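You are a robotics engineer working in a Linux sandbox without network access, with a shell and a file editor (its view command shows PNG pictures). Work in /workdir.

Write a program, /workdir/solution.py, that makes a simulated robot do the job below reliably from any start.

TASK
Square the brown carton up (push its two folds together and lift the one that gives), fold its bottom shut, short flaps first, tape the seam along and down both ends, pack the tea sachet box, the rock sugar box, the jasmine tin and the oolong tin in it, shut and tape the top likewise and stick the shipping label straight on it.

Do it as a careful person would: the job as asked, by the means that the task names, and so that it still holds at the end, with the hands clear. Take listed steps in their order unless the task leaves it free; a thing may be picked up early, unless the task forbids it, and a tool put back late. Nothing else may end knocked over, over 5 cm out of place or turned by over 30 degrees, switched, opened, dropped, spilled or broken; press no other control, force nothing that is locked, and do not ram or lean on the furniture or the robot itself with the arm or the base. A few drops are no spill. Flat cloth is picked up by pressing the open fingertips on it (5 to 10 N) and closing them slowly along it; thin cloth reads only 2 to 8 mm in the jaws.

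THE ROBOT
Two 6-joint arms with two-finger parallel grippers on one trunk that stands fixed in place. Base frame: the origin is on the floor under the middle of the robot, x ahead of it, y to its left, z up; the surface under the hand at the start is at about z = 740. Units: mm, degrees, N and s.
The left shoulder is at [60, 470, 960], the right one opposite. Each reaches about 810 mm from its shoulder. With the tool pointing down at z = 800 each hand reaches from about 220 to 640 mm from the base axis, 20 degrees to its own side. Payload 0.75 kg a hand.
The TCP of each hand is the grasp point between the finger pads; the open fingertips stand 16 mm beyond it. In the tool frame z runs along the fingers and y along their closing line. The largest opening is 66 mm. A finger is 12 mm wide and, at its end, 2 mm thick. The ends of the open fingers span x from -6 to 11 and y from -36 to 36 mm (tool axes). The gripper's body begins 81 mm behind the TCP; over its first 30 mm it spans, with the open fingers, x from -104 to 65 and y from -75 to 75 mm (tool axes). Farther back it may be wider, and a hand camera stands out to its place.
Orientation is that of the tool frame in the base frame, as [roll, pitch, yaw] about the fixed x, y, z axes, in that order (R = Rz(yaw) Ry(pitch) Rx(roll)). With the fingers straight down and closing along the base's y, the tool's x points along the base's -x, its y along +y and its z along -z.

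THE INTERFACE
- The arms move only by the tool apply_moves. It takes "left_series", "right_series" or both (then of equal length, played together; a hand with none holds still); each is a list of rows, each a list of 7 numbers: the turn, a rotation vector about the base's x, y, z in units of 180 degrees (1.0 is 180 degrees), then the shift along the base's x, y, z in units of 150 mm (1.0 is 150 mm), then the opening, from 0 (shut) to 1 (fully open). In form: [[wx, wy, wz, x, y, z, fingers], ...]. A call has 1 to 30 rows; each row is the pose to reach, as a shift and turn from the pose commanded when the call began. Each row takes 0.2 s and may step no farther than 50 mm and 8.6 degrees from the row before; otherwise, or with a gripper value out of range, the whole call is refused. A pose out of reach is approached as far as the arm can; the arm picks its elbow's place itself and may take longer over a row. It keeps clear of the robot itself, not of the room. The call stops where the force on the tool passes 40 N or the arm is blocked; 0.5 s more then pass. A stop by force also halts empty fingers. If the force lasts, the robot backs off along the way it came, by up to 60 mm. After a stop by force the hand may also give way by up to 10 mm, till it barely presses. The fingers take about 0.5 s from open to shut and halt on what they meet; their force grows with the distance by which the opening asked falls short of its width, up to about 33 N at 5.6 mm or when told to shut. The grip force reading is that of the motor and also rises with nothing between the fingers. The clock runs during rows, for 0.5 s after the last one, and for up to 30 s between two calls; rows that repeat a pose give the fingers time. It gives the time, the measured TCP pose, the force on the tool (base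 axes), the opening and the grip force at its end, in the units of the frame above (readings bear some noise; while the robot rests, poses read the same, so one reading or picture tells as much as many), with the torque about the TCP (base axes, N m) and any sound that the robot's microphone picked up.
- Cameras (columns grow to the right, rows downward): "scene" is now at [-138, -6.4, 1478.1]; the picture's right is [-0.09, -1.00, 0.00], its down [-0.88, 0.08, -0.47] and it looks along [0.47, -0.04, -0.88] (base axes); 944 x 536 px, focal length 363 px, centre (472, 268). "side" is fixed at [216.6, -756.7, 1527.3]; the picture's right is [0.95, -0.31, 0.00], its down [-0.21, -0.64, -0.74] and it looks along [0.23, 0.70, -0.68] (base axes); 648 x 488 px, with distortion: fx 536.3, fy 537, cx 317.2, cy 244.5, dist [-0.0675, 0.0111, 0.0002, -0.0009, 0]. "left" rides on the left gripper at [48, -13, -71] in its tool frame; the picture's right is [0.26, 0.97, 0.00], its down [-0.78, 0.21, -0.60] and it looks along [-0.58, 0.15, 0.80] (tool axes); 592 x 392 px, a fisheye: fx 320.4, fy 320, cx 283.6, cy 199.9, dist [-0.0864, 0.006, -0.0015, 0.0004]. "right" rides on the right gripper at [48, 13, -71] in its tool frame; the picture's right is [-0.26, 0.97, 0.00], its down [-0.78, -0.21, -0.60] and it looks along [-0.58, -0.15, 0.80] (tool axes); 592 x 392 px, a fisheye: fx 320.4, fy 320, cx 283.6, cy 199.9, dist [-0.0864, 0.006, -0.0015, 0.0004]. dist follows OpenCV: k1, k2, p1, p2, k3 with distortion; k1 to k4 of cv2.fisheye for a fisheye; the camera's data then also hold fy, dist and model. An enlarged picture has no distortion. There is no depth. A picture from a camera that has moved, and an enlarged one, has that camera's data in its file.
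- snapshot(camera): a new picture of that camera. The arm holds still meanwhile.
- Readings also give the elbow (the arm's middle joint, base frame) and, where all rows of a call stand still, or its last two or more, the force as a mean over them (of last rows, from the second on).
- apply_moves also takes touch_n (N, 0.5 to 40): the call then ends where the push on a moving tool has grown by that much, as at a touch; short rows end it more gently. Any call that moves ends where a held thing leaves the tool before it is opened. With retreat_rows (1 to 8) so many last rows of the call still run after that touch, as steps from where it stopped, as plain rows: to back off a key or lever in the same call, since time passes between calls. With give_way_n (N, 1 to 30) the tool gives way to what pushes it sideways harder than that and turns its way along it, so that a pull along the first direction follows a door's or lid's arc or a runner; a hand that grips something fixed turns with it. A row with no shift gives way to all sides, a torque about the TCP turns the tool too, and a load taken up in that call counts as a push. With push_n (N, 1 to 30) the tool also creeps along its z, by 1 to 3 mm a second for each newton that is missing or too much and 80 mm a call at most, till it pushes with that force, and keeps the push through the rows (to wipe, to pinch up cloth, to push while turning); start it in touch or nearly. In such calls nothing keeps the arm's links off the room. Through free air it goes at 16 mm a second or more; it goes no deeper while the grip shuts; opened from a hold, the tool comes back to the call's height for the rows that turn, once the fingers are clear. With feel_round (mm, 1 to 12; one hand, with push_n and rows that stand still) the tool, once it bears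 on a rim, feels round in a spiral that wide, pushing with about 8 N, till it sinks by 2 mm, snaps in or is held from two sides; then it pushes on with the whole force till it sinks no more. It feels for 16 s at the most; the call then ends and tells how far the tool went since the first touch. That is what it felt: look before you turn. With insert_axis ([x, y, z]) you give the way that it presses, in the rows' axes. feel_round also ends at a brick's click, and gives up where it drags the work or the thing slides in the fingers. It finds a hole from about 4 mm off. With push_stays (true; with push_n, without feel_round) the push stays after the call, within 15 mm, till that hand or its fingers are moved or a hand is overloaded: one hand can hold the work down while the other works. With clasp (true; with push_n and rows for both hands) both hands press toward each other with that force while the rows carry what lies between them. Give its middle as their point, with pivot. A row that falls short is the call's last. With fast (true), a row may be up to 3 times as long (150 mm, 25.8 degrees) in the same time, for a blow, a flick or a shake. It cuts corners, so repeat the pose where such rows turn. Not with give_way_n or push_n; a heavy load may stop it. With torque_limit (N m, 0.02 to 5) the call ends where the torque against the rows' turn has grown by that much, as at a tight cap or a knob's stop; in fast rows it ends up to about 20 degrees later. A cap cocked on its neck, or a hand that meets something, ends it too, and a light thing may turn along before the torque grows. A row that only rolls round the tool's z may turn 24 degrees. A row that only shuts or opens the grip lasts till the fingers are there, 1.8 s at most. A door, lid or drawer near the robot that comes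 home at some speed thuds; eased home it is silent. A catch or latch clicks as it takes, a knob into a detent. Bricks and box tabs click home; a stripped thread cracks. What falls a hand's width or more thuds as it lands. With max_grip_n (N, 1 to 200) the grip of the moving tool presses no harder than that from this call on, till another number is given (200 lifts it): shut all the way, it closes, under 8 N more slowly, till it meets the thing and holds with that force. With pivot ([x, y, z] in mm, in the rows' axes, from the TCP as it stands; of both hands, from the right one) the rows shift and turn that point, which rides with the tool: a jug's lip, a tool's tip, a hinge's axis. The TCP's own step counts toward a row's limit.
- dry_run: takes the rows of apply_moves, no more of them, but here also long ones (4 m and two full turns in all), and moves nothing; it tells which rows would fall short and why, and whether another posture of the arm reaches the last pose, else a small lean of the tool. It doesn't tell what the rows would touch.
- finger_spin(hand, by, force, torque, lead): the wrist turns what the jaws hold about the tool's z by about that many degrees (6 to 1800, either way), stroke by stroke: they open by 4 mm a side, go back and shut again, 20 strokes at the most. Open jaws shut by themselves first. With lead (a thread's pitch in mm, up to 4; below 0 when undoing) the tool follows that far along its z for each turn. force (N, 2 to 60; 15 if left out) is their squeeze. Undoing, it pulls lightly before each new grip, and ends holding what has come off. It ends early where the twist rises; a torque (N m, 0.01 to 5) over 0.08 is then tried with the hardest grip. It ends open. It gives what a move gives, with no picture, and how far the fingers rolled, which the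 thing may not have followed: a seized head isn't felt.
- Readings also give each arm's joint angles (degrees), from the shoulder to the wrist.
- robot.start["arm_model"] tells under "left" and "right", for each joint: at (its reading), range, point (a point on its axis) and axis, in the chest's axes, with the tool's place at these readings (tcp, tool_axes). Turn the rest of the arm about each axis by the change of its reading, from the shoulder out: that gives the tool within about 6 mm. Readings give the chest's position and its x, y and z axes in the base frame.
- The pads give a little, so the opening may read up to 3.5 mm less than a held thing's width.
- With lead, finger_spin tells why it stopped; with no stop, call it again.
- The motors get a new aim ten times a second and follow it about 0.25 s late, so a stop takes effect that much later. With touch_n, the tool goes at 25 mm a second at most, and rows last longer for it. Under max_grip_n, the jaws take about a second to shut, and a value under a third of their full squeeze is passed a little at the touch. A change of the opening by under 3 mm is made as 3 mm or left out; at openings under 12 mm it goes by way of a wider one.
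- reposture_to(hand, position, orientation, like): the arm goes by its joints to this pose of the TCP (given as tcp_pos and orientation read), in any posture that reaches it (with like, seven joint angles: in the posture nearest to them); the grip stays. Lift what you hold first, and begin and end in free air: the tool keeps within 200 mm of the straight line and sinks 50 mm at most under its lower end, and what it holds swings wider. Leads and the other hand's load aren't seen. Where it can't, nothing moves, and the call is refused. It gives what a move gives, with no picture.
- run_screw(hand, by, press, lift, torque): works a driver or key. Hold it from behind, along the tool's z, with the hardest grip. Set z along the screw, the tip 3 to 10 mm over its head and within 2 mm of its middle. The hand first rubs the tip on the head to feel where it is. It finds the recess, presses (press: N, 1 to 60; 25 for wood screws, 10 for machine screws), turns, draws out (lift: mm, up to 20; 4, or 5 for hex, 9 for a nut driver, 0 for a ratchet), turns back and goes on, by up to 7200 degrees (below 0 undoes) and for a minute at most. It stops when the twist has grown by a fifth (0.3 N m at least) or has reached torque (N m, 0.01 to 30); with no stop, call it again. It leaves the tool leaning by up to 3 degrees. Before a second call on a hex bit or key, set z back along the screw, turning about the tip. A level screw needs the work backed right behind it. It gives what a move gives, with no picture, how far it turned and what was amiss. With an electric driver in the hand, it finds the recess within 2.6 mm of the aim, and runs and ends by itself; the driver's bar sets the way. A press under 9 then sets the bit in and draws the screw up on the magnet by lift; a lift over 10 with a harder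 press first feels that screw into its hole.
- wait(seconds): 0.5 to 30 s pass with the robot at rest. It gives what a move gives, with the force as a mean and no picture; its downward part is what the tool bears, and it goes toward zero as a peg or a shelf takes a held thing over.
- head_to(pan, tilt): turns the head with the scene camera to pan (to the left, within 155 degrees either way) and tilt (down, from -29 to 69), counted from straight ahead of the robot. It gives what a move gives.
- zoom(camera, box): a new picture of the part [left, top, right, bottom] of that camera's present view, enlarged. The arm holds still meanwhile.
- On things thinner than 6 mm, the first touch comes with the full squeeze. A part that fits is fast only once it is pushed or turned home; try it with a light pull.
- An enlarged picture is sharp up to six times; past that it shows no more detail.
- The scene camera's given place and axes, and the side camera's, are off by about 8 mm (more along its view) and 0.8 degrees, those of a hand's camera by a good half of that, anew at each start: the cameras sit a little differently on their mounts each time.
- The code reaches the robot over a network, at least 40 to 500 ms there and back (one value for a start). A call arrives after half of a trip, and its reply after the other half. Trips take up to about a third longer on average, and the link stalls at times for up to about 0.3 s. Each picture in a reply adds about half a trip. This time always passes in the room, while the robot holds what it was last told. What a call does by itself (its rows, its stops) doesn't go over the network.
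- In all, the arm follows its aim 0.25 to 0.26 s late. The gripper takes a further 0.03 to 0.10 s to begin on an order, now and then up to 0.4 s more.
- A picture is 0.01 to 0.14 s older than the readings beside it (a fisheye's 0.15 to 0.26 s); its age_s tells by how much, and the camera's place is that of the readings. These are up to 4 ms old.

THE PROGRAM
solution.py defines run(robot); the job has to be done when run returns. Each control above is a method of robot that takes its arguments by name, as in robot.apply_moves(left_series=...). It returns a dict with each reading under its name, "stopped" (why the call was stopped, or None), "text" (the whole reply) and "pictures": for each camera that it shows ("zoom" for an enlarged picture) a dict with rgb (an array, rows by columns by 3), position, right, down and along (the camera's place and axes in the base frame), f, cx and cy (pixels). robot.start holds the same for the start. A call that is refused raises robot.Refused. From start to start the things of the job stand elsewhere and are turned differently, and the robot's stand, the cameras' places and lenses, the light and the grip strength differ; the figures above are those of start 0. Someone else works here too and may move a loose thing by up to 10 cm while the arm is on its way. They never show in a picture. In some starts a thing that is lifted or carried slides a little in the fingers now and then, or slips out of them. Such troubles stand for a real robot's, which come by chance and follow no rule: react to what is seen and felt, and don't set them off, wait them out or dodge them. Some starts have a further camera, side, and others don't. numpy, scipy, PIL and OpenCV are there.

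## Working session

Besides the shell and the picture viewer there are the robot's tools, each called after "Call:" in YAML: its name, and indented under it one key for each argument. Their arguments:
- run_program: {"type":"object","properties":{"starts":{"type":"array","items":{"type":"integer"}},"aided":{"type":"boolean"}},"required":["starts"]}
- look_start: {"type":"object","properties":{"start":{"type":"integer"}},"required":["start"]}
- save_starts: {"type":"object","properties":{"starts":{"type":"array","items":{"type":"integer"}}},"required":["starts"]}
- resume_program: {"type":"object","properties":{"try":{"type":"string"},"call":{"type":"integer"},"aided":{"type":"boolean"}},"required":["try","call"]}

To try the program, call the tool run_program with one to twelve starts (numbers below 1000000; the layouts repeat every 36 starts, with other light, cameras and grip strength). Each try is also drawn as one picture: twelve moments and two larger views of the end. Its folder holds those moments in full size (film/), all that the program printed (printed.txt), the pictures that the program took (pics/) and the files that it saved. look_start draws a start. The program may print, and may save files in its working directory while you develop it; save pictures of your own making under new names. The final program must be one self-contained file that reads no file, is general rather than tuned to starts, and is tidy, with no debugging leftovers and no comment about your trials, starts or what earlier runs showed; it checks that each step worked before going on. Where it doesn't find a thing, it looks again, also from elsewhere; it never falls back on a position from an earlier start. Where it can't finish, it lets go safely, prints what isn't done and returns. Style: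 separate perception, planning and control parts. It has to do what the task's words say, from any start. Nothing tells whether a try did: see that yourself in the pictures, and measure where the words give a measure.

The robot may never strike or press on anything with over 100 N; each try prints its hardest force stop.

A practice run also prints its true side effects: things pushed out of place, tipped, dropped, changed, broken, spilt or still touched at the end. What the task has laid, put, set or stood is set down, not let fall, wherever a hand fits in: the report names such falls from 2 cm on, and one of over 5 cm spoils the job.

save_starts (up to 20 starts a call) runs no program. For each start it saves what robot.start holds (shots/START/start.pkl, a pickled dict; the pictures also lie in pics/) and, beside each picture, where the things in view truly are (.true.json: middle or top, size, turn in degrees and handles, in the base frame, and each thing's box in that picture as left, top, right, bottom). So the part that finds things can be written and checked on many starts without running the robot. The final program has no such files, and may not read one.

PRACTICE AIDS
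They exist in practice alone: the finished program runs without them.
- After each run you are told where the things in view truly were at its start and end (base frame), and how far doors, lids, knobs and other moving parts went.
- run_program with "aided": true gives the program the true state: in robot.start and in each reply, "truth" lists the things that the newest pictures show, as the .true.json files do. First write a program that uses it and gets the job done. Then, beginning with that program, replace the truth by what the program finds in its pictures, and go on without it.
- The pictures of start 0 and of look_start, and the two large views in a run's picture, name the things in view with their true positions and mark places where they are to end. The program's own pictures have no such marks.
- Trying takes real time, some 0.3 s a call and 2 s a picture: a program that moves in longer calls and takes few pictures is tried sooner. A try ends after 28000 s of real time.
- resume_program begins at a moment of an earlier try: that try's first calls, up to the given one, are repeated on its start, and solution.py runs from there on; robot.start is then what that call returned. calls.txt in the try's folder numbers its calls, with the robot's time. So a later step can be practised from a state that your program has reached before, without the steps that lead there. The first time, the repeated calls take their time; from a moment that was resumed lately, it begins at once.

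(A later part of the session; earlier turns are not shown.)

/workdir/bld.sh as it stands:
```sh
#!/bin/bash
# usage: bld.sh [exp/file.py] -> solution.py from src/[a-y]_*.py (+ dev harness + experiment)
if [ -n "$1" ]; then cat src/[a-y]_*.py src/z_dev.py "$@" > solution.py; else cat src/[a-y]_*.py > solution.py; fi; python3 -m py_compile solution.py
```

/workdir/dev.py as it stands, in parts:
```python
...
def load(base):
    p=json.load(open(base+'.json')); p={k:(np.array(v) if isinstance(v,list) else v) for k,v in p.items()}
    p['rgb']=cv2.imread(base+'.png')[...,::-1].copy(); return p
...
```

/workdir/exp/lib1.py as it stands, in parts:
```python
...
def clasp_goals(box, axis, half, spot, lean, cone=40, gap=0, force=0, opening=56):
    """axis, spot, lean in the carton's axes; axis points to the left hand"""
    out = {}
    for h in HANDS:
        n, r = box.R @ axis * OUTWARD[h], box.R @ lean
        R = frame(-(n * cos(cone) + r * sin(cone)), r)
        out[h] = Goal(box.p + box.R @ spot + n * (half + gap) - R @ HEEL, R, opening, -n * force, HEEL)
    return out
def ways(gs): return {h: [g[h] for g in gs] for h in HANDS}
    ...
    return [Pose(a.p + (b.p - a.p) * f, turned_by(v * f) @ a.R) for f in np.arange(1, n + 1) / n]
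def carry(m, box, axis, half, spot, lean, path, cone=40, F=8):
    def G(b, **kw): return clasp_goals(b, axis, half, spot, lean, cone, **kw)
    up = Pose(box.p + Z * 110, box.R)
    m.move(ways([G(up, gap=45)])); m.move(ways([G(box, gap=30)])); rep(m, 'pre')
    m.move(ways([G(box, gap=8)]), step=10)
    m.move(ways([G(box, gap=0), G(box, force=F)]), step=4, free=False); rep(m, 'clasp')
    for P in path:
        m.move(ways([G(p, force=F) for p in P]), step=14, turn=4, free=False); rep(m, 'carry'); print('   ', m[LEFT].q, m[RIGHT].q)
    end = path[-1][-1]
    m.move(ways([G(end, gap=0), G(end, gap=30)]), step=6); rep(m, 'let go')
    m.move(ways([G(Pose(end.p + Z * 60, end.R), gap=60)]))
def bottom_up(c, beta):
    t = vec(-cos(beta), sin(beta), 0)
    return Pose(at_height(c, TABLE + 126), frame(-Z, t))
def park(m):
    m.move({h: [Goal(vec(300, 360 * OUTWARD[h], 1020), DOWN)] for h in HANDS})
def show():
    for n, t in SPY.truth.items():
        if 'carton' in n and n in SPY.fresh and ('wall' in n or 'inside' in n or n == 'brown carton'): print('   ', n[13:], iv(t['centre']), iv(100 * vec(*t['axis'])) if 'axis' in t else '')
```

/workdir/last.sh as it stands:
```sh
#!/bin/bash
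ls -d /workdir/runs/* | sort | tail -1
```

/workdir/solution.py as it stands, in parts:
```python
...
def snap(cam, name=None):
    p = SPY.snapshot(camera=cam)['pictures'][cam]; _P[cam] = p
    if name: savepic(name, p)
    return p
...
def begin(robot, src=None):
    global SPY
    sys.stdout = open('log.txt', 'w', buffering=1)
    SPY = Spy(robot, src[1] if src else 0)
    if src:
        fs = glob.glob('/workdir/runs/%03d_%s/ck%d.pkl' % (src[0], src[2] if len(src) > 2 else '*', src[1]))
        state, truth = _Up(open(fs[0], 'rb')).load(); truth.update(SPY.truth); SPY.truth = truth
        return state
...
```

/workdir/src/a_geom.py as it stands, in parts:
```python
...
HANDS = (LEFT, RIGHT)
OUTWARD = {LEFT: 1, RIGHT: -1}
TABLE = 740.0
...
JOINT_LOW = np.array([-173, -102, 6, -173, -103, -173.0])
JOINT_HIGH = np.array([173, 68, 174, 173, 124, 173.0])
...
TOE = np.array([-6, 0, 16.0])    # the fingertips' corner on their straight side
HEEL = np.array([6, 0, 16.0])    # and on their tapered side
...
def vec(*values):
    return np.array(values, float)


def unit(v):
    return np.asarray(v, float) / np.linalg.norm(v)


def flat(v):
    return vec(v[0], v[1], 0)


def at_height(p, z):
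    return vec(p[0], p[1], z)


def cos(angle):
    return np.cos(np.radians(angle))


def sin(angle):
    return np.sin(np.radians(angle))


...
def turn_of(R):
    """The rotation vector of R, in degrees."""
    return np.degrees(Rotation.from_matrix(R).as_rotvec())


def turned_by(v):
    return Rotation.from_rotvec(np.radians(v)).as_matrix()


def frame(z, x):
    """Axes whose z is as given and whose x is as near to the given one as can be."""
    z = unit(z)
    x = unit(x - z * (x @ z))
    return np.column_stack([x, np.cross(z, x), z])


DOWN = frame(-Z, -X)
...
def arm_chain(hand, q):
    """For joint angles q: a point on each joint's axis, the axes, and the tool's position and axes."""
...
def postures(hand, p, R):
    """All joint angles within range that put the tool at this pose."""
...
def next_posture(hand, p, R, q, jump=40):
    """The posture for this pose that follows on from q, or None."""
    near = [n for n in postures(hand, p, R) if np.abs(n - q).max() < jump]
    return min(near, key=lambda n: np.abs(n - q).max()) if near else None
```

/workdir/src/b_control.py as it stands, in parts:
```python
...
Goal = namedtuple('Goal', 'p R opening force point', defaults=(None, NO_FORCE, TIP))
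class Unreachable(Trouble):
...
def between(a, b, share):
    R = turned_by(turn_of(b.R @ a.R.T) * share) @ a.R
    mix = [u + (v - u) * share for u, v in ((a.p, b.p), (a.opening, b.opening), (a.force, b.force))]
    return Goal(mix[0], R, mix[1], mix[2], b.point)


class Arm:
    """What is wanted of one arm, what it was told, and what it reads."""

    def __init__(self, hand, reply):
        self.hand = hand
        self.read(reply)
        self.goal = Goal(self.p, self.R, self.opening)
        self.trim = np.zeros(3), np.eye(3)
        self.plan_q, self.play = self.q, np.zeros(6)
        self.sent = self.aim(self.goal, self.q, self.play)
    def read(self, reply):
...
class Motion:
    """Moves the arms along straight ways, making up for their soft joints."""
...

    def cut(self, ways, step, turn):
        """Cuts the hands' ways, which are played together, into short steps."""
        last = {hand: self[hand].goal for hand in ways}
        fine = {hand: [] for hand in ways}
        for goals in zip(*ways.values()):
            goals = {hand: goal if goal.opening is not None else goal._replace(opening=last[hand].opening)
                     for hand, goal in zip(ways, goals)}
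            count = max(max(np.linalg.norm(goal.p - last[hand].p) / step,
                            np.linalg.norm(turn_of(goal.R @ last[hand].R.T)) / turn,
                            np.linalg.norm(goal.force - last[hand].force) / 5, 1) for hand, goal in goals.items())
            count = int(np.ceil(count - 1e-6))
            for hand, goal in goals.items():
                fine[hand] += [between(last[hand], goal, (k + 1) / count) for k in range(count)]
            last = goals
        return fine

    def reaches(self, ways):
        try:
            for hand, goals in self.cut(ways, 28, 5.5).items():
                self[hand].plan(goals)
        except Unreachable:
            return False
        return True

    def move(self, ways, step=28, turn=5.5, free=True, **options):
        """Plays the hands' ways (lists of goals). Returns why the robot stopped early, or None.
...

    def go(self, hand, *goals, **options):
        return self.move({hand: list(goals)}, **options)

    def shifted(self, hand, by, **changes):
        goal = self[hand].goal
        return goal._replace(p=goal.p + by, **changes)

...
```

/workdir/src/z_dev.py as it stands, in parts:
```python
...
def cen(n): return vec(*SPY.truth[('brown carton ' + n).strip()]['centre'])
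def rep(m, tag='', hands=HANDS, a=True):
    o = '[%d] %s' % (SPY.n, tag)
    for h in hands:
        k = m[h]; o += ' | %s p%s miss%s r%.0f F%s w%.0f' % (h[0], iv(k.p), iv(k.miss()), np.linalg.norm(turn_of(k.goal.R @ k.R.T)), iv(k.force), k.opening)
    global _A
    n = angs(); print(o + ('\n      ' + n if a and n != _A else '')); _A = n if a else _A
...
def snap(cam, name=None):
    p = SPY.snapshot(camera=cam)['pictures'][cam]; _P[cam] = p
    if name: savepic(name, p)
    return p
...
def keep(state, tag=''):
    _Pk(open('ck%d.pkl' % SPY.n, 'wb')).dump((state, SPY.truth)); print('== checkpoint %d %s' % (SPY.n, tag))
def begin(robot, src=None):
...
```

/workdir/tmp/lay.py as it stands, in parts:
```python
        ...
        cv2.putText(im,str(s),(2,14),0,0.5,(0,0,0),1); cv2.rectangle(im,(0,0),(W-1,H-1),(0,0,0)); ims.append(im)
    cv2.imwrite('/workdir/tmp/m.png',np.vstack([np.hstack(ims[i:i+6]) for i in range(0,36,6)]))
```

View /workdir/start0/pics/000_side.png

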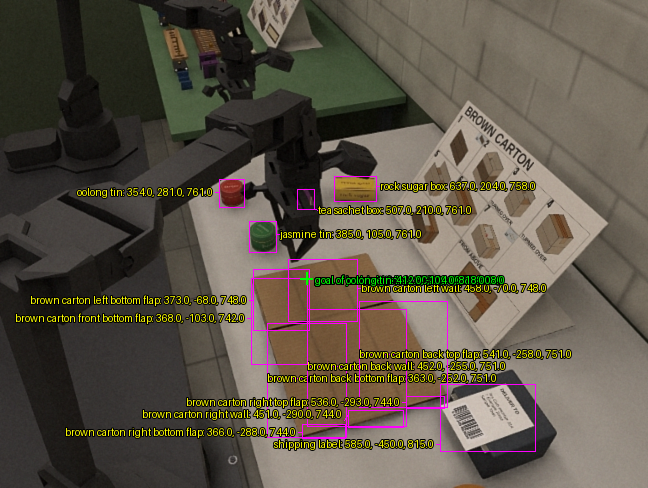

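```bash
cd /workdir && cat > tmp/cl1.py <<'EOF'
exec(open('src/a_geom.py').read()); exec(open('src/b_control.py').read())
np.set_printoptions(precision=0, suppress=True, linewidth=200)
Pose = namedtuple('Pose', 'p R')
def tween(a, b, n):
    v = turn_of(b.R @ a.R.T)
    return [Pose(a.p + (b.p - a.p) * f, turned_by(v * f) @ a.R) for f in np.arange(1, n + 1) / n]
def goal(box, h, axis, half, spot, lean, cone, sx):
    n, r = box.R @ axis * OUTWARD[h], box.R @ lean
    R = frame(-(n * cos(cone) + r * sin(cone)), r * sx)
    return box.p + box.R @ spot + n * half - R @ (HEEL if sx > 0 else TOE), R
def trace(h, poses):
    res = []
    for q in postures(h, *poses[0]):
        qs = [q]
        for p, R in poses[1:]:
            q = next_posture(h, p, R, q, 25)
            if q is None: break
            qs.append(q)
        else: res.append(np.array(qs))
    return res
def bottom_up(c, beta):
    t = vec(-cos(beta), sin(beta), 0)
    return Pose(at_height(c, TABLE + 126), frame(-Z, t))
if __name__ == '__main__':
  box = Pose(vec(377, -140, 818), frame(X, Y))
  for beta in (90, 60, 40):
    end = bottom_up(vec(365, -40, 0), beta)
    a, b = Pose(vec(365, -90, 905), box.R), Pose(vec(365, -40, 905), end.R)
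    path = [box] + tween(box, a, 6) + tween(a, b, 25) + tween(b, end, 3)
    for h in HANDS:
      for cone in (25, 40):
        for az in (30, 45, 60):
          for sx in (1, -1):
            lean = Y * cos(az) - Z * sin(az)
            for qs in trace(h, [goal(p, h, X, 110, Y * 25, lean, cone, sx) for p in path]):
                print(beta, h, cone, az, sx, qs[0], qs[-1], 'bend %.0f' % np.abs(qs[:, 4]).min(), 'margin %.0f' % np.minimum(qs - JOINT_LOW, JOINT_HIGH - qs).min())
EOF
python3 tmp/cl1.py
```

```text
90 left 25 30 1 [ 48.  38. 106. 134.  39.  -6.] [ 27.  44.  94.  85.  78. 105.] bend 37 margin 24
90 left 25 30 -1 [ 48.  38. 106. -46. -39.  -6.] [ 27.  44.  94. -95. -78. 105.] bend 37 margin 24
90 left 25 45 1 [ 50.  39. 109. 148.  43. -31.] [27. 40. 98. 85. 71. 92.] bend 38 margin 25
90 left 25 45 -1 [ 50.  39. 109. -32. -43. -31.] [ 27.  40.  98. -95. -71.  92.] bend 38 margin 28
90 left 25 60 1 [ 51.  41. 110. 158.  50. -52.] [ 28.  36. 102.  86.  64.  77.] bend 39 margin 15
90 left 25 60 -1 [ 51.  41. 110. -22. -50. -52.] [ 28.  36. 102. -94. -64.  77.] bend 39 margin 27
90 left 40 30 1 [ 53.  33. 105. 137.  17.  -3.] [ 27.  48.  79.  70.  85. 118.] bend 15 margin 20
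90 left 40 30 -1 [ 53.  33. 105. -43. -17.  -3.] [  27.   48.   79. -110.  -85.  118.] bend 15 margin 16
90 left 40 45 -1 [ 56.  34. 109.  -7. -26. -48.] [  29.   42.   85. -113.  -76.  108.] bend 15 margin 25
90 left 40 60 -1 [ 59.  37. 111.   7. -39. -70.] [  30.   36.   93. -114.  -65.   96.] bend 16 margin 31
90 right 25 30 1 [  5.  26. 137. 100.  64. -14.] [ 17.  41. 102.  78.  83. 100.] bend 56 margin 27
90 right 25 30 -1 [  5.  26. 137. -80. -64. -14.] [  17.   41.  102. -102.  -83.  100.] bend 56 margin 19
90 right 25 45 1 [  5.  28. 140. 109.  68. -36.] [ 17.  37. 106.  79.  77.  86.] bend 55 margin 31
90 right 25 45 -1 [  5.  28. 140. -71. -68. -36.] [  17.   37.  106. -101.  -77.   86.] bend 55 margin 25
90 right 25 60 1 [  5.  32. 142. 116.  75. -56.] [ 18.  33. 110.  81.  70.  72.] bend 55 margin 30
90 right 25 60 -1 [  5.  32. 142. -64. -75. -56.] [ 18.  33. 110. -99. -70.  72.] bend 55 margin 28
90 right 40 30 1 [ 12.  15. 142. 107.  46. -10.] [ 19.  44.  89.  65.  89. 111.] bend 36 margin 24
90 right 40 30 -1 [ 12.  15. 142. -73. -46. -10.] [  19.   44.   89. -115.  -89.  111.] bend 36 margin 12
90 right 40 45 1 [ 13.  18. 147. 126.  53. -39.] [ 20.  37.  95.  63.  80. 100.] bend 34 margin 27
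90 right 40 45 -1 [ 13.  18. 147. -54. -53. -39.] [  20.   37.   95. -117.  -80.  100.] bend 34 margin 21
90 right 40 60 1 [ 14.  24. 150. 139.  67. -62.] [ 21.  31. 102.  63.  69.  89.] bend 33 margin 23
90 right 40 60 -1 [ 14.  24. 150. -41. -67. -62.] [  21.   31.  102. -117.  -69.   89.] bend 33 margin 23
60 left 25 30 1 [ 48.  38. 106. 134.  39.  -6.] [ 39.  30. 130. 132.  63.  78.] bend 37 margin 30
60 left 25 30 -1 [ 48.  38. 106. -46. -39.  -6.] [ 39.  30. 130. -48. -63.  78.] bend 37 margin 30
60 left 25 45 1 [ 50.  39. 109. 148.  43. -31.] [ 42.  26. 131. 136.  55.  64.] bend 39 margin 25
60 left 25 45 -1 [ 50.  39. 109. -32. -43. -31.] [ 42.  26. 131. -44. -55.  64.] bend 39 margin 29
60 left 25 60 1 [ 51.  41. 110. 158.  50. -52.] [ 45.  23. 133. 144.  48.  48.] bend 42 margin 15
60 left 25 60 -1 [ 51.  41. 110. -22. -50. -52.] [ 45.  23. 133. -36. -48.  48.] bend 42 margin 27
60 left 40 30 1 [ 53.  33. 105. 137.  17.  -3.] [ 35.  29. 121. 105.  60.  97.] bend 15 margin 35
60 left 40 30 -1 [ 53.  33. 105. -43. -17.  -3.] [ 35.  29. 121. -75. -60.  97.] bend 15 margin 35
60 left 40 45 -1 [ 56.  34. 109.  -7. -26. -48.] [ 38.  24. 123. -75. -48.  89.] bend 17 margin 34
60 left 40 60 -1 [ 59.  37. 111.   7. -39. -70.] [ 42.  19. 125. -71. -35.  79.] bend 18 margin 31
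60 right 25 45 1 [  5.  28. 140. 109.  68. -36.] [ 21.  63.  50.  62. 107. 107.] bend 55 margin 5
60 right 25 60 1 [  5.  32. 142. 116.  75. -56.] [21. 57. 59. 61. 99. 90.] bend 55 margin 11
60 right 25 60 -1 [  5.  32. 142. -64. -75. -56.] [  21.   57.   59. -119.  -99.   90.] bend 55 margin 2
60 right 40 60 1 [ 14.  24. 150. 139.  67. -62.] [ 24.  58.  48.  48. 103.  97.] bend 34 margin 10
40 left 25 30 -1 [ 48.  38. 106. -46. -39.  -6.] [ 61.  28. 137.  -2. -63.  63.] bend 37 margin 30
40 left 25 45 -1 [ 50.  39. 109. -32. -43. -31.] [ 63.  24. 137.   6. -53.  46.] bend 39 margin 29
40 left 25 60 -1 [ 51.  41. 110. -22. -50. -52.] [ 67.  22. 135.  17. -46.  25.] bend 39 margin 27
40 left 40 30 1 [ 53.  33. 105. 137.  17.  -3.] [ 51.  24. 134. 149.  52.  78.] bend 15 margin 24
40 left 40 30 -1 [ 53.  33. 105. -43. -17.  -3.] [ 51.  24. 134. -31. -52.  78.] bend 15 margin 35
40 left 40 45 -1 [ 56.  34. 109.  -7. -26. -48.] [ 55.  18. 134. -24. -37.  65.] bend 18 margin 34
40 left 40 60 -1 [ 59.  37. 111.   7. -39. -70.] [ 60.  15. 132.  -6. -23.  41.] bend 15 margin 31
```

```bash
cd /workdir && python3 - <<'EOF'
s = open('src/b_control.py').read()
s = s.replace('''    def go(self, hand, *goals, **options):''', '''    def posture_for(self, hand, goals):
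        """The posture to begin this way in so that it can be followed to its end, and the room that it leaves."""
        fine = [goals[0]] + cut({hand: goals[0]._replace(opening=0)}, {hand: goals[1:]}, 28, 5.5)[hand]
        options = []
        for first in postures(hand, goals[0].p, goals[0].R):
            q, room = first, 180
            for goal in fine:
                q = next_posture(hand, goal.p, goal.R, q)
                if q is None:
                    break
                room = min(room, (q - JOINT_LOW).min(), (JOINT_HIGH - q).min(), abs(q[4]))
            else:
                options.append((min(room, 12) - 10 * (first[4] * self[hand].q[4] < 0), room, first))
        if not options:
            raise Unreachable(f'the {hand} arm cannot follow its way from {np.round(goals[0].p)}')
        return max(options, key=lambda option: option[0])[:0:-1]

    def swing(self, ways):
        """Brings the hands, joint by joint, to where these ways begin, in postures that suit the whole ways."""
        ends = {hand: self.posture_for(hand, goals)[0] for hand, goals in ways.items()}
        count = int(max(np.abs(ends[hand] - self[hand].plan_q) @ vec(.35, .35, .3, .15, .2, .18) for hand in ways)) + 1
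        fine = {}
        for hand, q in ends.items():
            goal = ways[hand][0]
            fine[hand] = [Goal(*arm_chain(hand, step)[2:], goal.opening, point=goal.point)
                          for step in np.linspace(self[hand].plan_q, q, count + 1)[1:]]
        stopped = self.move(fine, step=40, turn=7.5)
        for hand, q in ends.items():
            if np.abs(self[hand].q - q).max() > 30:
                print('branch differs', hand, self[hand].q, q)
        return stopped

    def go(self, hand, *goals, **options):''')
old = s[s.index('    def cut(self, ways, step, turn):'):s.index('    def reaches(self, ways):')]
s = s.replace(old, '''    def cut(self, ways, step, turn):
        return cut({hand: self[hand].goal for hand in ways}, ways, step, turn)

''')
s = s.replace('''class Arm:
''', '''def cut(last, ways, step, turn):
    """Cuts the hands' ways, which are played together and follow on from their last goals, into short steps."""
    fine = {hand: [] for hand in ways}
    for goals in zip(*ways.values()):
        goals = {hand: goal if goal.opening is not None else goal._replace(opening=last[hand].opening)
                 for hand, goal in zip(ways, goals)}
        count = max(max(np.linalg.norm(goal.p - last[hand].p) / step,
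                        np.linalg.norm(turn_of(goal.R @ last[hand].R.T)) / turn,
                        np.linalg.norm(goal.force - last[hand].force) / 5, 1) for hand, goal in goals.items())
        count = int(np.ceil(count - 1e-6))
        for hand, goal in goals.items():
            fine[hand] += [between(last[hand], goal, (k + 1) / count) for k in range(count)]
        last = goals
    return fine


class Arm:
''')
open('src/b_control.py', 'w').write(s)
s = open('exp/lib1.py').read()
old = s[s.index('def carry('):s.index('def bottom_up')]
s = s.replace(old, '''def carry(m, box, axis, half, spot, lean, path, cone=40, F=8):
    def G(b, **kw): return clasp_goals(b, axis, half, spot, lean, cone, **kw)
    up = Pose(box.p + Z * 110, box.R); end = path[-1][-1]
    away = G(Pose(end.p + Z * 50, end.R), gap=50)
    m.swing(ways([G(up, gap=45), G(box, gap=30), G(box)] + [G(p) for P in path for p in P] + [away]))
    m.move(ways([G(box, gap=30)])); rep(m, 'pre')
    m.move(ways([G(box, gap=8)]), step=10)
    m.move(ways([G(box, gap=0), G(box, force=F)]), step=4, free=False); rep(m, 'clasp')
    for P in path:
        m.move(ways([G(p, force=F) for p in P]), step=14, turn=4, free=False); rep(m, 'carry')
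    m.move(ways([G(end, gap=0), G(end, gap=30)]), step=6); rep(m, 'let go')
    m.move(ways([away]))
''')
s = s.replace('''    m.move({h: [Goal(vec(300, 360 * OUTWARD[h], 1020), DOWN)] for h in HANDS})''', '''    m.swing({h: [Goal(vec(300, 360 * OUTWARD[h], 1020), DOWN)] for h in HANDS})''')
open('exp/lib1.py', 'w').write(s)
EOF
cat > exp/f3.py <<'EOF'
def run(robot):
    m = begin(robot, (38, 77)); snap('scene')
    l, r = cen('left wall'), cen('right wall'); u = unit(flat(l - r))
    box = Pose((l + r) / 2, frame(np.cross(u, Z), u))
    end = bottom_up(vec(365, -20, 0), 85)
    a, b = Pose(vec(365, -90, 905), box.R), Pose(vec(365, -20, 905), end.R)
    lean = Y * cos(45) - Z * sin(45)
    carry(m, box, X, 110, Y * 25, lean, [[Pose(box.p + Z * 40, box.R), a], tween(a, b, 10), [Pose(end.p + Z * 10, end.R), Pose(end.p - Z * 2, end.R)]], cone=28)
    snap('side', 'a0'); park(m); snap('scene', 'a1'); rep(m, 'parked'); show(); keep(m)
EOF
./bld.sh exp/lib1.py exp/f3.py
```

```text
(no output)
```

Call:
resume_program:
  try: "038_start31"
  call: 77
  aided: true

```text
start 31: the program crashed; ended at 139 s after 17 calls; force stops 1, the hardest at 46 N; side effects: none; picture: runs/040_start31/film.png
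truly, at the start (base frame, mm): brown carton middle [386.0, -51.0, 742.0], turned -97.0 degrees; tea sachet box middle [402.0, 186.0, 761.0], turned 145.0 degrees; brown carton inside top [342.0, -46.0, 818.0], turned -97.0 degrees; rock sugar box middle [474.0, 331.0, 758.0], turned 97.0 degrees; jasmine tin middle [388.0, 337.0, 761.0], turned 116.0 degrees; oolong tin middle [539.0, 159.0, 761.0], turned 124.0 degrees; shipping label middle [653.0, -323.0, 815.0], turned -103.0 degrees; brown carton back bottom flap middle [280.0, -189.0, 751.0], turned to 0.0 degrees (shut 90.0, open 0.0); brown carton back wall middle [368.0, -200.0, 751.0], turned to 178.0 degrees (shut 90.0, open 0.0); brown carton front bottom flap middle [298.0, -40.0, 742.0], turned to 0.0 degrees (shut 90.0, open 0.0); brown carton left bottom flap middle [306.0, -6.0, 748.0], turned to 0.0 degrees (shut 90.0, open 0.0); brown carton left wall middle [390.0, -16.0, 748.0], turned to 2.0 degrees (shut 90.0, open 0.0); brown carton back top flap middle [456.0, -211.0, 751.0], turned to 0.0 degrees (shut 90.0, open 0.0); brown carton front top flap middle [474.0, -62.0, 742.0], turned to 0.0 degrees (shut 90.0, open 0.0); brown carton left top flap middle [475.0, -26.0, 748.0], turned to 0.0 degrees (shut 90.0, open 0.0); red tape gun middle [429.0, -392.0, 769.0], turned -9.0 degrees
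truly, at the end (base frame, mm): brown carton middle [363.0, 32.0, 742.0], turned -89.0 degrees; tea sachet box middle [392.0, 216.0, 761.0], turned 154.0 degrees; brown carton inside top [319.0, 32.0, 818.0], turned -89.0 degrees; rock sugar box middle [474.0, 331.0, 758.0], turned 97.0 degrees; jasmine tin middle [388.0, 337.0, 761.0], turned 116.0 degrees; oolong tin middle [539.0, 159.0, 761.0], turned 124.0 degrees; shipping label middle [653.0, -323.0, 815.0], turned -103.0 degrees; red tape gun middle [431.0, -411.0, 769.0], turned -11.0 degrees; brown carton right bottom flap middle [281.0, -123.0, 804.0], turned to 1.0 degrees (shut 90.0, open 0.0); brown carton right wall middle [366.0, -122.0, 804.0], turned to 55.1 degrees (shut 90.0, open 0.0); brown carton left bottom flap middle [277.0, 100.0, 806.0], turned to 0.0 degrees (shut 90.0, open 0.0); brown carton back bottom flap middle [276.0, -55.0, 868.0], turned to 0.1 degrees (shut 90.0, open 0.0); brown carton left wall middle [362.0, 101.0, 806.0], turned to 55.1 degrees (shut 90.0, open 0.0); brown carton back wall middle [365.0, -53.0, 869.0], turned to 124.9 degrees (shut 90.0, open 0.0); brown carton right top flap middle [451.0, -120.0, 804.0], turned to 0.8 degrees (shut 90.0, open 0.0); brown carton left top flap middle [447.0, 102.0, 806.0], turned to 0.6 degrees (shut 90.0, open 0.0)
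truly, parts that move: brown carton back bottom flap turns from 90 (shut) to 0 (open) degrees: 0 at the start, 0 to 0.1 on the way, 0.1 at the end; brown carton back wall turns from 90 (shut) to 0 (open) degrees: 178 at the start, 93.6 to 178 on the way, 124.9 at the end; brown carton front bottom flap turns from 90 (shut) to 0 (open) degrees: 0 at the start, 0 to 0.1 on the way, 0.1 at the end; brown carton left bottom flap turns from 90 (shut) to 0 (open) degrees: 0 at the start, 0 to 0 on the way, 0 at the end; brown carton left wall turns from 90 (shut) to 0 (open) degrees: 2 at the start, 2 to 86.4 on the way, 55.1 at the end; brown carton back top flap turns from 90 (shut) to 0 (open) degrees: 0 at the start, 0 to 1.6 on the way, 1.5 at the end; brown carton front top flap turns from 90 (shut) to 0 (open) degrees: 0 at the start, 0 to 0.1 on the way, 0.1 at the end; brown carton left top flap turns from 90 (shut) to 0 (open) degrees: 0 at the start, 0 to 1.5 on the way, 0.6 at the end
Traceback (most recent call last):
  File "solution.py", line 492, in run
    snap('side', 'a0'); park(m); snap('scene', 'a1'); rep(m, 'parked'); show(); keep(m)
                                                                        ~~~~^^
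  File "solution.py", line 483, in show
    if 'carton' in n and n in SPY.fresh and ('wall' in n or 'inside' in n or n == 'brown carton'): print('   ', n[13:], iv(t['centre']), iv(100 * vec(*t['axis'])) if 'axis' in t else '')
                                                                                                                           ~^^^^^^^^^^
KeyError: 'centre'
```

```bash
cd /workdir && cat $(./last.sh)/log.txt
```

```text
[81] pre | l p(378,18,847) miss(-0,-0,-2) r1 F(-2,3,2) w56 | r p(371,-295,847) miss(2,-1,-2) r0 F(-2,-0,2) w56
      BBF:0 BW:94 LBF:0 LTF:0 LW:86 RBF:0 RTF:0 RW:86 (377,-134,742) y-91 t0
[83] clasp | l p(370,-22,849) miss(8,10,-4) r2 F(-2,3,0) w56 | r p(369,-259,844) miss(4,-7,1) r1 F(-1,-2,-4) w56
      BBF:0 BW:127 FBF:0 FTF:0 LBF:0 LTF:0 LW:53 RBF:0 RW:53 (380,-127,790) y-82 t24
[84] carry | l p(362,29,935) miss(4,8,-3) r2 F(3,-2,-4) w56 | r p(358,-210,933) miss(3,-7,-2) r1 F(-1,-2,-3) w56
      BBF:0 BW:126 FBF:0 LBF:0 LTF:0 LW:54 RBF:0 RTF:0 RW:54 (333,-73,846) y-68 t41
[86] carry | l p(378,102,910) miss(2,7,-4) r1 F(-4,1,2) w56 | r p(405,-132,931) miss(-3,-12,-25) r5 F(-1,-6,18) w54
      BBF:0 BTF:0 BW:104 LBF:0 LTF:0 LW:76 RBF:1 RTF:0 RW:76 (348,-10,744) y-82 t3
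   !! [87] STOP stopped in row 4 (right hand): the force on the tool passed its limit at 46 N (the readings are from after the stop); the commanded pose is now the me
[87] carry | l p(383,106,874) miss(0,0,0) r0 F(1,1,-2) w56 | r p(411,-129,931) miss(0,0,0) r0 F(-1,-3,6) w55
      BBF:0 BTF:1 BW:103 LBF:0 LTF:2 LW:77 RBF:1 RTF:1 RW:77 (349,-10,746) y-81 t5
[88] let go | l p(378,133,888) miss(-0,5,-23) r3 F(3,-1,-2) w56 | r p(408,-170,890) miss(-3,-4,-24) r3 F(2,1,1) w55
      BBF:0 BTF:2 BW:134 LBF:0 LTF:1 LW:46 RBF:1 RTF:1 RW:46 (352,37,745) y-84 t2
[94] parked | l p(301,358,1020) miss(-1,2,0) r0 F(4,-1,1) w56 | r p(300,-360,1019) miss(-0,-0,1) r1 F(3,-0,2) w55
      BBF:0 BW:125 LBF:0 LTF:1 LW:55 RBF:1 RTF:1 RW:55 (363,32,742) y-89 t0
     (363,32,742) 
```

View /workdir/runs/040_start31/film.png

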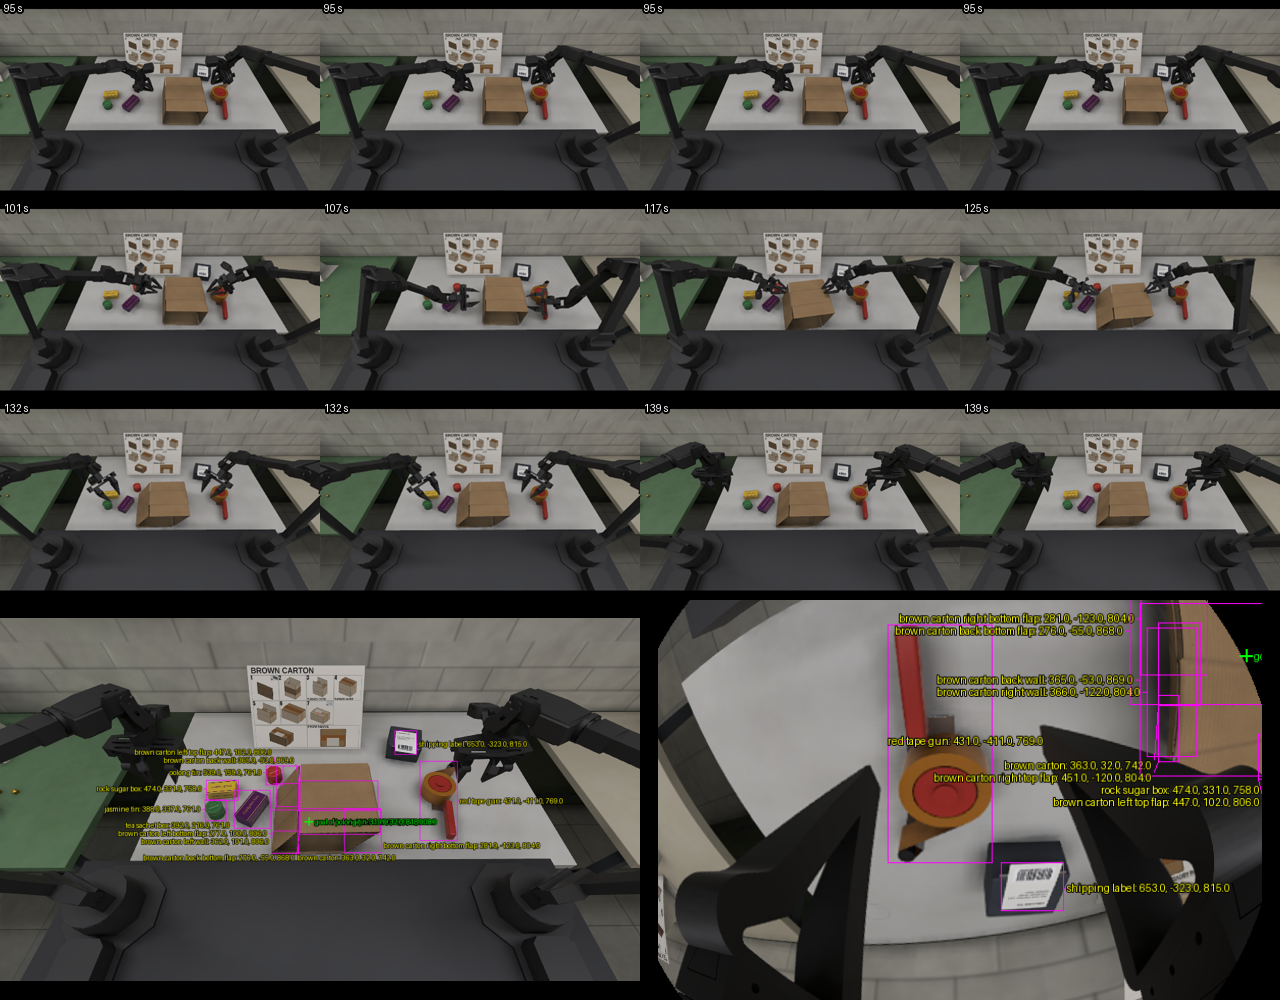

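```bash
cd /workdir
cat > tmp/cl2.py <<'EOF'
__name__ = 'x'
exec(open('tmp/cl1.py').read())
def pg(box, h, a, yp, d):
    return box.p + box.R @ vec(110 * OUTWARD[h], yp, -125 + d), box.R @ frame(Z * cos(a) - Y * sin(a), -Y)
box = Pose(vec(377, -140, 818), frame(X, Y))
for beta, c in ((90, (340, 0)), (70, (340, 0)), (55, (340, 0)), (55, (340, -60)), (40, (340, -60))):
    end = bottom_up(vec(*c, 0), beta)
    a_, b = Pose(vec(377, -90, 905), box.R), Pose(vec(*c, 905), end.R)
    path = [box] + tween(box, a_, 6) + tween(a_, b, 25) + tween(b, end, 3)
    for h in HANDS:
        for a in (20, 30, 40):
            for qs in trace(h, [pg(p, h, a, 0, 28) for p in path]):
                print(beta, c, h, a, qs[0], qs[-1], 'bend %.0f' % np.abs(qs[:, 4]).min(), 'margin %.0f' % np.minimum(qs - JOINT_LOW, JOINT_HIGH - qs).min())
EOF
python3 tmp/cl2.py
```

```text
90 (340, 0) left 20 [ 86.  54.  78. -77.  74. 130.] [46. 30. 67. 14. 97. 46.] bend 65 margin 14
90 (340, 0) left 30 [ 85.  50.  79. -69.  68. 123.] [ 43.  36.  60.  21. 106.  45.] bend 64 margin 12
90 (340, 0) left 40 [ 82.  47.  79. -59.  63. 115.] [ 41.  42.  53.  28. 114.  46.] bend 63 margin 3
90 (340, 0) right 30 [ 78.  23. 147. -96.  58. 168.] [ 43.  36.  60.  21. 106.  45.] bend 54 margin 5
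90 (340, 0) right 40 [ 73.  16. 147. -91.  47. 157.] [ 41.  42.  53.  28. 114.  46.] bend 47 margin 3
70 (340, 0) left 20 [ 86.  54.  78. -77.  74. 130.] [48. 22. 81. 19. 85. 65.] bend 67 margin 14
70 (340, 0) left 30 [ 85.  50.  79. -69.  68. 123.] [45. 25. 79. 27. 90. 61.] bend 65 margin 18
70 (340, 0) left 40 [ 82.  47.  79. -59.  63. 115.] [42. 29. 77. 35. 95. 59.] bend 63 margin 21
55 (340, 0) left 20 [ 86.  54.  78. -77.  74. 130.] [51. 17. 88. 20. 77. 81.] bend 69 margin 14
55 (340, 0) left 30 [ 85.  50.  79. -69.  68. 123.] [47. 19. 89. 30. 79. 75.] bend 66 margin 18
55 (340, 0) left 40 [ 82.  47.  79. -59.  63. 115.] [44. 21. 89. 40. 82. 68.] bend 63 margin 21
55 (340, -60) left 20 [ 86.  54.  78. -77.  74. 130.] [56. 27. 73. 20. 81. 87.] bend 70 margin 14
55 (340, -60) left 30 [ 85.  50.  79. -69.  68. 123.] [52. 28. 74. 30. 81. 81.] bend 67 margin 18
55 (340, -60) left 40 [ 82.  47.  79. -59.  63. 115.] [49. 29. 76. 40. 83. 76.] bend 63 margin 21
40 (340, -60) left 20 [ 86.  54.  78. -77.  74. 130.] [ 60.  24.  77.  20.  73. 105.] bend 72 margin 14
40 (340, -60) left 30 [ 85.  50.  79. -69.  68. 123.] [56. 23. 82. 31. 69. 96.] bend 68 margin 18
40 (340, -60) left 40 [ 82.  47.  79. -59.  63. 115.] [52. 23. 86. 43. 68. 87.] bend 63 margin 21
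```

```bash
cd /workdir && cat >> exp/lib1.py <<'EOF'
def pinch_goals(box, a=32, yp=0, d=28, opening=50, end=-1):
    return {h: Goal(box.p + box.R @ vec(110 * OUTWARD[h], yp, end * (125 - d)), box.R @ frame(-end * Z * cos(a) - Y * sin(a), -Y), opening) for h in HANDS}
def backed(gs, by): return {h: g._replace(p=g.p - g.R[:, 2] * by) for h, g in gs.items()}
def raised(gs, by): return {h: g._replace(p=g.p + Z * by) for h, g in gs.items()}
def pinch_carry(m, box, path, **kw):
    def G(b, o): return pinch_goals(b, opening=o, **kw)
    end = path[-1][-1]; pre = backed(G(box, 50), 65); away = backed(G(end, 40), 75)
    m.swing(ways([raised(pre, 60), pre, G(box, 50)] + [G(p, 0) for P in path for p in P] + [away]))
    m.move(ways([pre])); rep(m, 'pre')
    m.move(ways([G(box, 50)]), step=12); rep(m, 'in')
    m.move(ways([G(box, 12), G(box, 0), G(box, 0)]), free=False); rep(m, 'pinch')
    for P in path:
        m.move(ways([G(p, 0) for p in P]), step=16, turn=4.5, free=False); rep(m, 'carry')
    m.move(ways([G(end, 15), G(end, 40), G(end, 40)]), free=False); rep(m, 'let go')
    m.move(ways([away]), step=14)
EOF
sed -i "s/if 'carton' in n and n in SPY.fresh and/if 'carton' in n and 'centre' in t and n in SPY.fresh and/" exp/lib1.py
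cat > exp/f3.py <<'EOF'
def run(robot):
    m = begin(robot, (38, 77)); snap('scene')
    l, r = cen('left wall'), cen('right wall'); u = unit(flat(l - r))
    box = Pose((l + r) / 2, frame(np.cross(u, Z), u))
    end = bottom_up(vec(340, 0, 0), 90)
    a, b = Pose(vec(377, -70, 905), box.R), Pose(vec(340, 0, 905), end.R)
    pinch_carry(m, box, [[Pose(box.p + Z * 40, box.R), a], tween(a, b, 10), [Pose(end.p + Z * 10, end.R), Pose(end.p - Z * 1, end.R)]])
    snap('side', 'a0'); m.move({h: [m.shifted(h, Z * 40 + Y * OUTWARD[h] * 80)] for h in HANDS}); park(m); snap('scene', 'a1'); rep(m, 'parked'); show(); keep(m)
EOF
./bld.sh exp/lib1.py exp/f3.py
```

```text
(no output)
```

Call:
resume_program:
  try: "038_start31"
  call: 77
  aided: true

```text
start 31: the program crashed; ended at 95 s after 1 calls; force stops 0; side effects: none; picture: runs/041_start31/film.png
truly, at the start (base frame, mm): brown carton middle [386.0, -51.0, 742.0], turned -97.0 degrees; tea sachet box middle [402.0, 186.0, 761.0], turned 145.0 degrees; brown carton inside top [342.0, -46.0, 818.0], turned -97.0 degrees; rock sugar box middle [474.0, 331.0, 758.0], turned 97.0 degrees; jasmine tin middle [388.0, 337.0, 761.0], turned 116.0 degrees; oolong tin middle [539.0, 159.0, 761.0], turned 124.0 degrees; shipping label middle [653.0, -323.0, 815.0], turned -103.0 degrees; brown carton back bottom flap middle [280.0, -189.0, 751.0], turned to 0.0 degrees (shut 90.0, open 0.0); brown carton back wall middle [368.0, -200.0, 751.0], turned to 178.0 degrees (shut 90.0, open 0.0); brown carton front bottom flap middle [298.0, -40.0, 742.0], turned to 0.0 degrees (shut 90.0, open 0.0); brown carton left bottom flap middle [306.0, -6.0, 748.0], turned to 0.0 degrees (shut 90.0,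 open 0.0); brown carton left wall middle [390.0, -16.0, 748.0], turned to 2.0 degrees (shut 90.0, open 0.0); brown carton back top flap middle [456.0, -211.0, 751.0], turned to 0.0 degrees (shut 90.0, open 0.0); brown carton front top flap middle [474.0, -62.0, 742.0], turned to 0.0 degrees (shut 90.0, open 0.0); brown carton left top flap middle [475.0, -26.0, 748.0], turned to 0.0 degrees (shut 90.0, open 0.0); red tape gun middle [429.0, -392.0, 769.0], turned -9.0 degrees
truly, at the end (base frame, mm): brown carton middle [377.0, -134.0, 742.0], turned -91.0 degrees; tea sachet box middle [402.0, 186.0, 761.0], turned 145.0 degrees; brown carton inside top [333.0, -133.0, 818.0], turned -91.0 degrees; rock sugar box middle [474.0, 331.0, 758.0], turned 97.0 degrees; jasmine tin middle [388.0, 337.0, 761.0], turned 116.0 degrees; oolong tin middle [539.0, 159.0, 761.0], turned 124.0 degrees; shipping label middle [653.0, -323.0, 815.0], turned -103.0 degrees; brown carton left wall middle [379.0, -28.0, 819.0], turned to 85.6 degrees (shut 90.0, open 0.0); brown carton left top flap middle [464.0, -29.0, 819.0], turned to 0.0 degrees (shut 90.0, open 0.0); brown carton left bottom flap middle [294.0, -26.0, 819.0], turned to 0.0 degrees (shut 90.0, open 0.0); brown carton back wall middle [377.0, -145.0, 895.0], turned to 94.4 degrees (shut 90.0, open 0.0); brown carton right wall middle [375.0, -251.0, 818.0], turned to 85.6 degrees (shut 90.0, open 0.0); brown carton back top flap middle [466.0, -147.0, 895.0], turned to 0.0 degrees (shut 90.0, open 0.0); brown carton back bottom flap middle [288.0, -143.0, 895.0], turned to 0.0 degrees (shut 90.0, open 0.0); brown carton right top flap middle [460.0, -253.0, 818.0], turned to 0.2 degrees (shut 90.0, open 0.0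); brown carton right bottom flap middle [290.0, -249.0, 818.0], turned to 0.2 degrees (shut 90.0, open 0.0)
truly, parts that move: brown carton back bottom flap turns from 90 (shut) to 0 (open) degrees: 0 at the start, 0 to 0 on the way, 0 at the end; brown carton back wall turns from 90 (shut) to 0 (open) degrees: 178 at the start, 94.4 to 178 on the way, 94.4 at the end; brown carton front bottom flap turns from 90 (shut) to 0 (open) degrees: 0 at the start, 0 to 0 on the way, 0 at the end; brown carton left bottom flap turns from 90 (shut) to 0 (open) degrees: 0 at the start, 0 to 0 on the way, 0 at the end; brown carton left wall turns from 90 (shut) to 0 (open) degrees: 2 at the start, 2 to 85.6 on the way, 85.6 at the end; brown carton back top flap turns from 90 (shut) to 0 (open) degrees: 0 at the start, 0 to 0 on the way, 0 at the end; brown carton front top flap turns from 90 (shut) to 0 (open) degrees: 0 at the start, 0 to 0 on the way, 0 at the end; brown carton left top flap turns from 90 (shut) to 0 (open) degrees: 0 at the start, 0 to 0 on the way, 0 at the end
Traceback (most recent call last):
  File "solution.py", line 505, in run
    pinch_carry(m, box, [[Pose(box.p + Z * 40, box.R), a], tween(a, b, 10), [Pose(end.p + Z * 10, end.R), Pose(end.p - Z * 1, end.R)]])
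    ~~~~~~~~~~~^^^^^^^^^^^^^^^^^^^^^^^^^^^^^^^^^^^^^^^^^^^^^^^^^^^^^^^^^^^^^^^^^^^^^^^^^^^^^^^^^^^^^^^^^^^^^^^^^^^^^^^^^^^^^^^^^^^^^^^^
  File "solution.py", line 491, in pinch_carry
    m.swing(ways([raised(pre, 60), pre, G(box, 50)] + [G(p, 0) for P in path for p in P] + [away]))
    ~~~~~~~^^^^^^^^^^^^^^^^^^^^^^^^^^^^^^^^^^^^^^^^^^^^^^^^^^^^^^^^^^^^^^^^^^^^^^^^^^^^^^^^^^^^^^^^
  File "solution.py", line 339, in swing
    ends = {hand: self.posture_for(hand, goals)[0] for hand, goals in ways.items()}
                  ~~~~~~~~~~~~~~~~^^^^^^^^^^^^^
  File "solution.py", line 334, in posture_for
    raise Unreachable(f'the {hand} arm cannot follow its way from {np.round(goals[0].p)}')
<run_path>.Unreachable: the left arm cannot follow its way from [227. -27. 913.]
```

```bash
cd /workdir && cat $(./last.sh)/log.txt
```

```text
(no output)
```

```bash
cd /workdir && cat > mock.py <<'EOF'
"""kinematic dry run of solution.py: python3 mock.py [start]  (catches planning errors / crashes)"""
import sys, os, glob, pickle, runpy, re, numpy as np
from scipy.spatial.transform import Rotation
os.chdir('/workdir/tmp'); os.makedirs('mock', exist_ok=True); os.chdir('mock')
src = open('/workdir/solution.py').read().replace("sys.stdout = open('log.txt', 'w', buffering=1)", "pass")
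G = {'__name__': '<run_path>'}; exec(compile(src, 'solution.py', 'exec'), G)
st = pickle.load(open('/workdir/shots/%s/start.pkl' % (sys.argv[1] if len(sys.argv) > 1 else 31), 'rb'))
class Refused(Exception): pass
class Robot:
    Refused = Refused; start = st
    def __init__(s): s.cur = None; s.calls = 0; s.rows = 0
    def init(s):
        if s.cur is None:
            fr = sys._getframe()
            while fr and not ('self' in fr.f_locals and type(fr.f_locals['self']).__name__ == 'Motion'): fr = fr.f_back
            if fr: s.m = fr.f_locals['self']; s.cur = True
    def reply(s):
        r = {k: v for k, v in st.items() if k not in ('truth',)}; r['stopped'] = None; r['text'] = ''
        r['pictures'] = {c: st['pictures']['scene'] for c in ('scene', 'side', 'left', 'right', 'zoom')}
        for k in list(r):
            if k.startswith(('left_', 'right_')): del r[k]
        return r
    def __getattr__(s, name):
        def f(**kw):
            s.calls += 1
            for h in ('left', 'right'):
                if h + '_series' in kw: assert len(kw[h + '_series']) <= 30
            s.rows += max([len(v) for k, v in kw.items() if k.endswith('_series')] or [0])
            return s.reply()
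        return f
M = G['Motion']; mv = M.move
def move(self, ways, *a, **k):
    r = mv(self, ways, *a, **{**k, 'free': False})
    for h in ways:
        A = self[h]; A.p, A.R, A.q, A.opening = A.goal.p, A.goal.R, A.plan_q, A.goal.opening
    return r
M.move = move
G['rep'] = lambda m, tag='', *a, **k: print('  mock', tag, *[(h[0], np.round(m[h].q)) for h in ('left', 'right')]) if '-v' in sys.argv else None
G['savepic'] = lambda *a: None; G['look'] = lambda *a: None
r = Robot(); G['run'](r); print('mock ok: calls', r.calls, 'rows', r.rows)
EOF
python3 - <<'EOF'
s = open('exp/lib1.py').read()
s = s.replace("pre = backed(G(box, 50), 65); away = backed(G(end, 40), 75)", "pre = backed(G(box, 50), 58); away = raised(G(end, 40), 52)")
s = s.replace("raised(pre, 60)", "raised(pre, 40)")
s += '''
def rolled(a, b, h0, h1, n=10, clear=10):
    out = []
    for k, p in enumerate(tween(a, b, n)):
        th = 90 * (k + 1) / n
        out.append(Pose(at_height(p.p, TABLE + clear + h0 * cos(th) + h1 * sin(th)), p.R))
    return out
'''
open('exp/lib1.py', 'w').write(s)
EOF
cat > exp/f3.py <<'EOF'
def run(robot):
    m = begin(robot, (38, 77)); snap('scene')
    l, r = cen('left wall'), cen('right wall'); u = unit(flat(l - r))
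    box = Pose((l + r) / 2, frame(np.cross(u, Z), u))
    end = bottom_up(vec(320, 0, 0), 90)
    a = Pose(vec(377, -60, 830), box.R)
    pinch_carry(m, box, [[Pose(box.p + Z * 12, box.R), a], rolled(a, end, 78, 126), [Pose(end.p - Z * 1, end.R)]], a=37, yp=8)
    snap('side', 'a0'); m.move({h: [m.shifted(h, Y * OUTWARD[h] * 80)] for h in HANDS}); park(m); snap('scene', 'a1'); rep(m, 'parked'); show(); keep(m)
EOF
./bld.sh exp/lib1.py exp/f3.py && python3 mock.py 31 -v 2>&1 | tail -20
```

```text
  mock pre ('l', array([ 88.,  41.,  82., -59.,  69., 116.])) ('r', array([ 87.,   7., 147., -73.,  56., 148.]))
  mock in ('l', array([ 83.,  46.,  80., -62.,  63., 117.])) ('r', array([ 75.,  16., 146., -89.,  51., 157.]))
  mock pinch ('l', array([ 83.,  46.,  80., -62.,  63., 117.])) ('r', array([ 75.,  16., 146., -89.,  51., 157.]))
  mock carry ('l', array([ 81.,  33., 104., -68.,  58., 127.])) ('r', array([ 79.,  21., 130., -77.,  54., 143.]))
  mock carry ('l', array([ 43.,  38.,  58.,  26., 111.,  47.])) ('r', array([ 43.,  38.,  58.,  26., 111.,  47.]))
  mock carry ('l', array([ 43.,  38.,  59.,  26., 110.,  46.])) ('r', array([ 43.,  38.,  59.,  26., 110.,  46.]))
  mock let go ('l', array([ 43.,  38.,  59.,  26., 110.,  46.])) ('r', array([ 43.,  38.,  59.,  26., 110.,  46.]))
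  mock parked ('l', array([ 25., -17., 116.,  -0.,  81.,  25.])) ('r', array([ 25., -17., 116.,  -0.,  81.,  25.]))
== checkpoint 96 
mock ok: calls 19 rows 189
```

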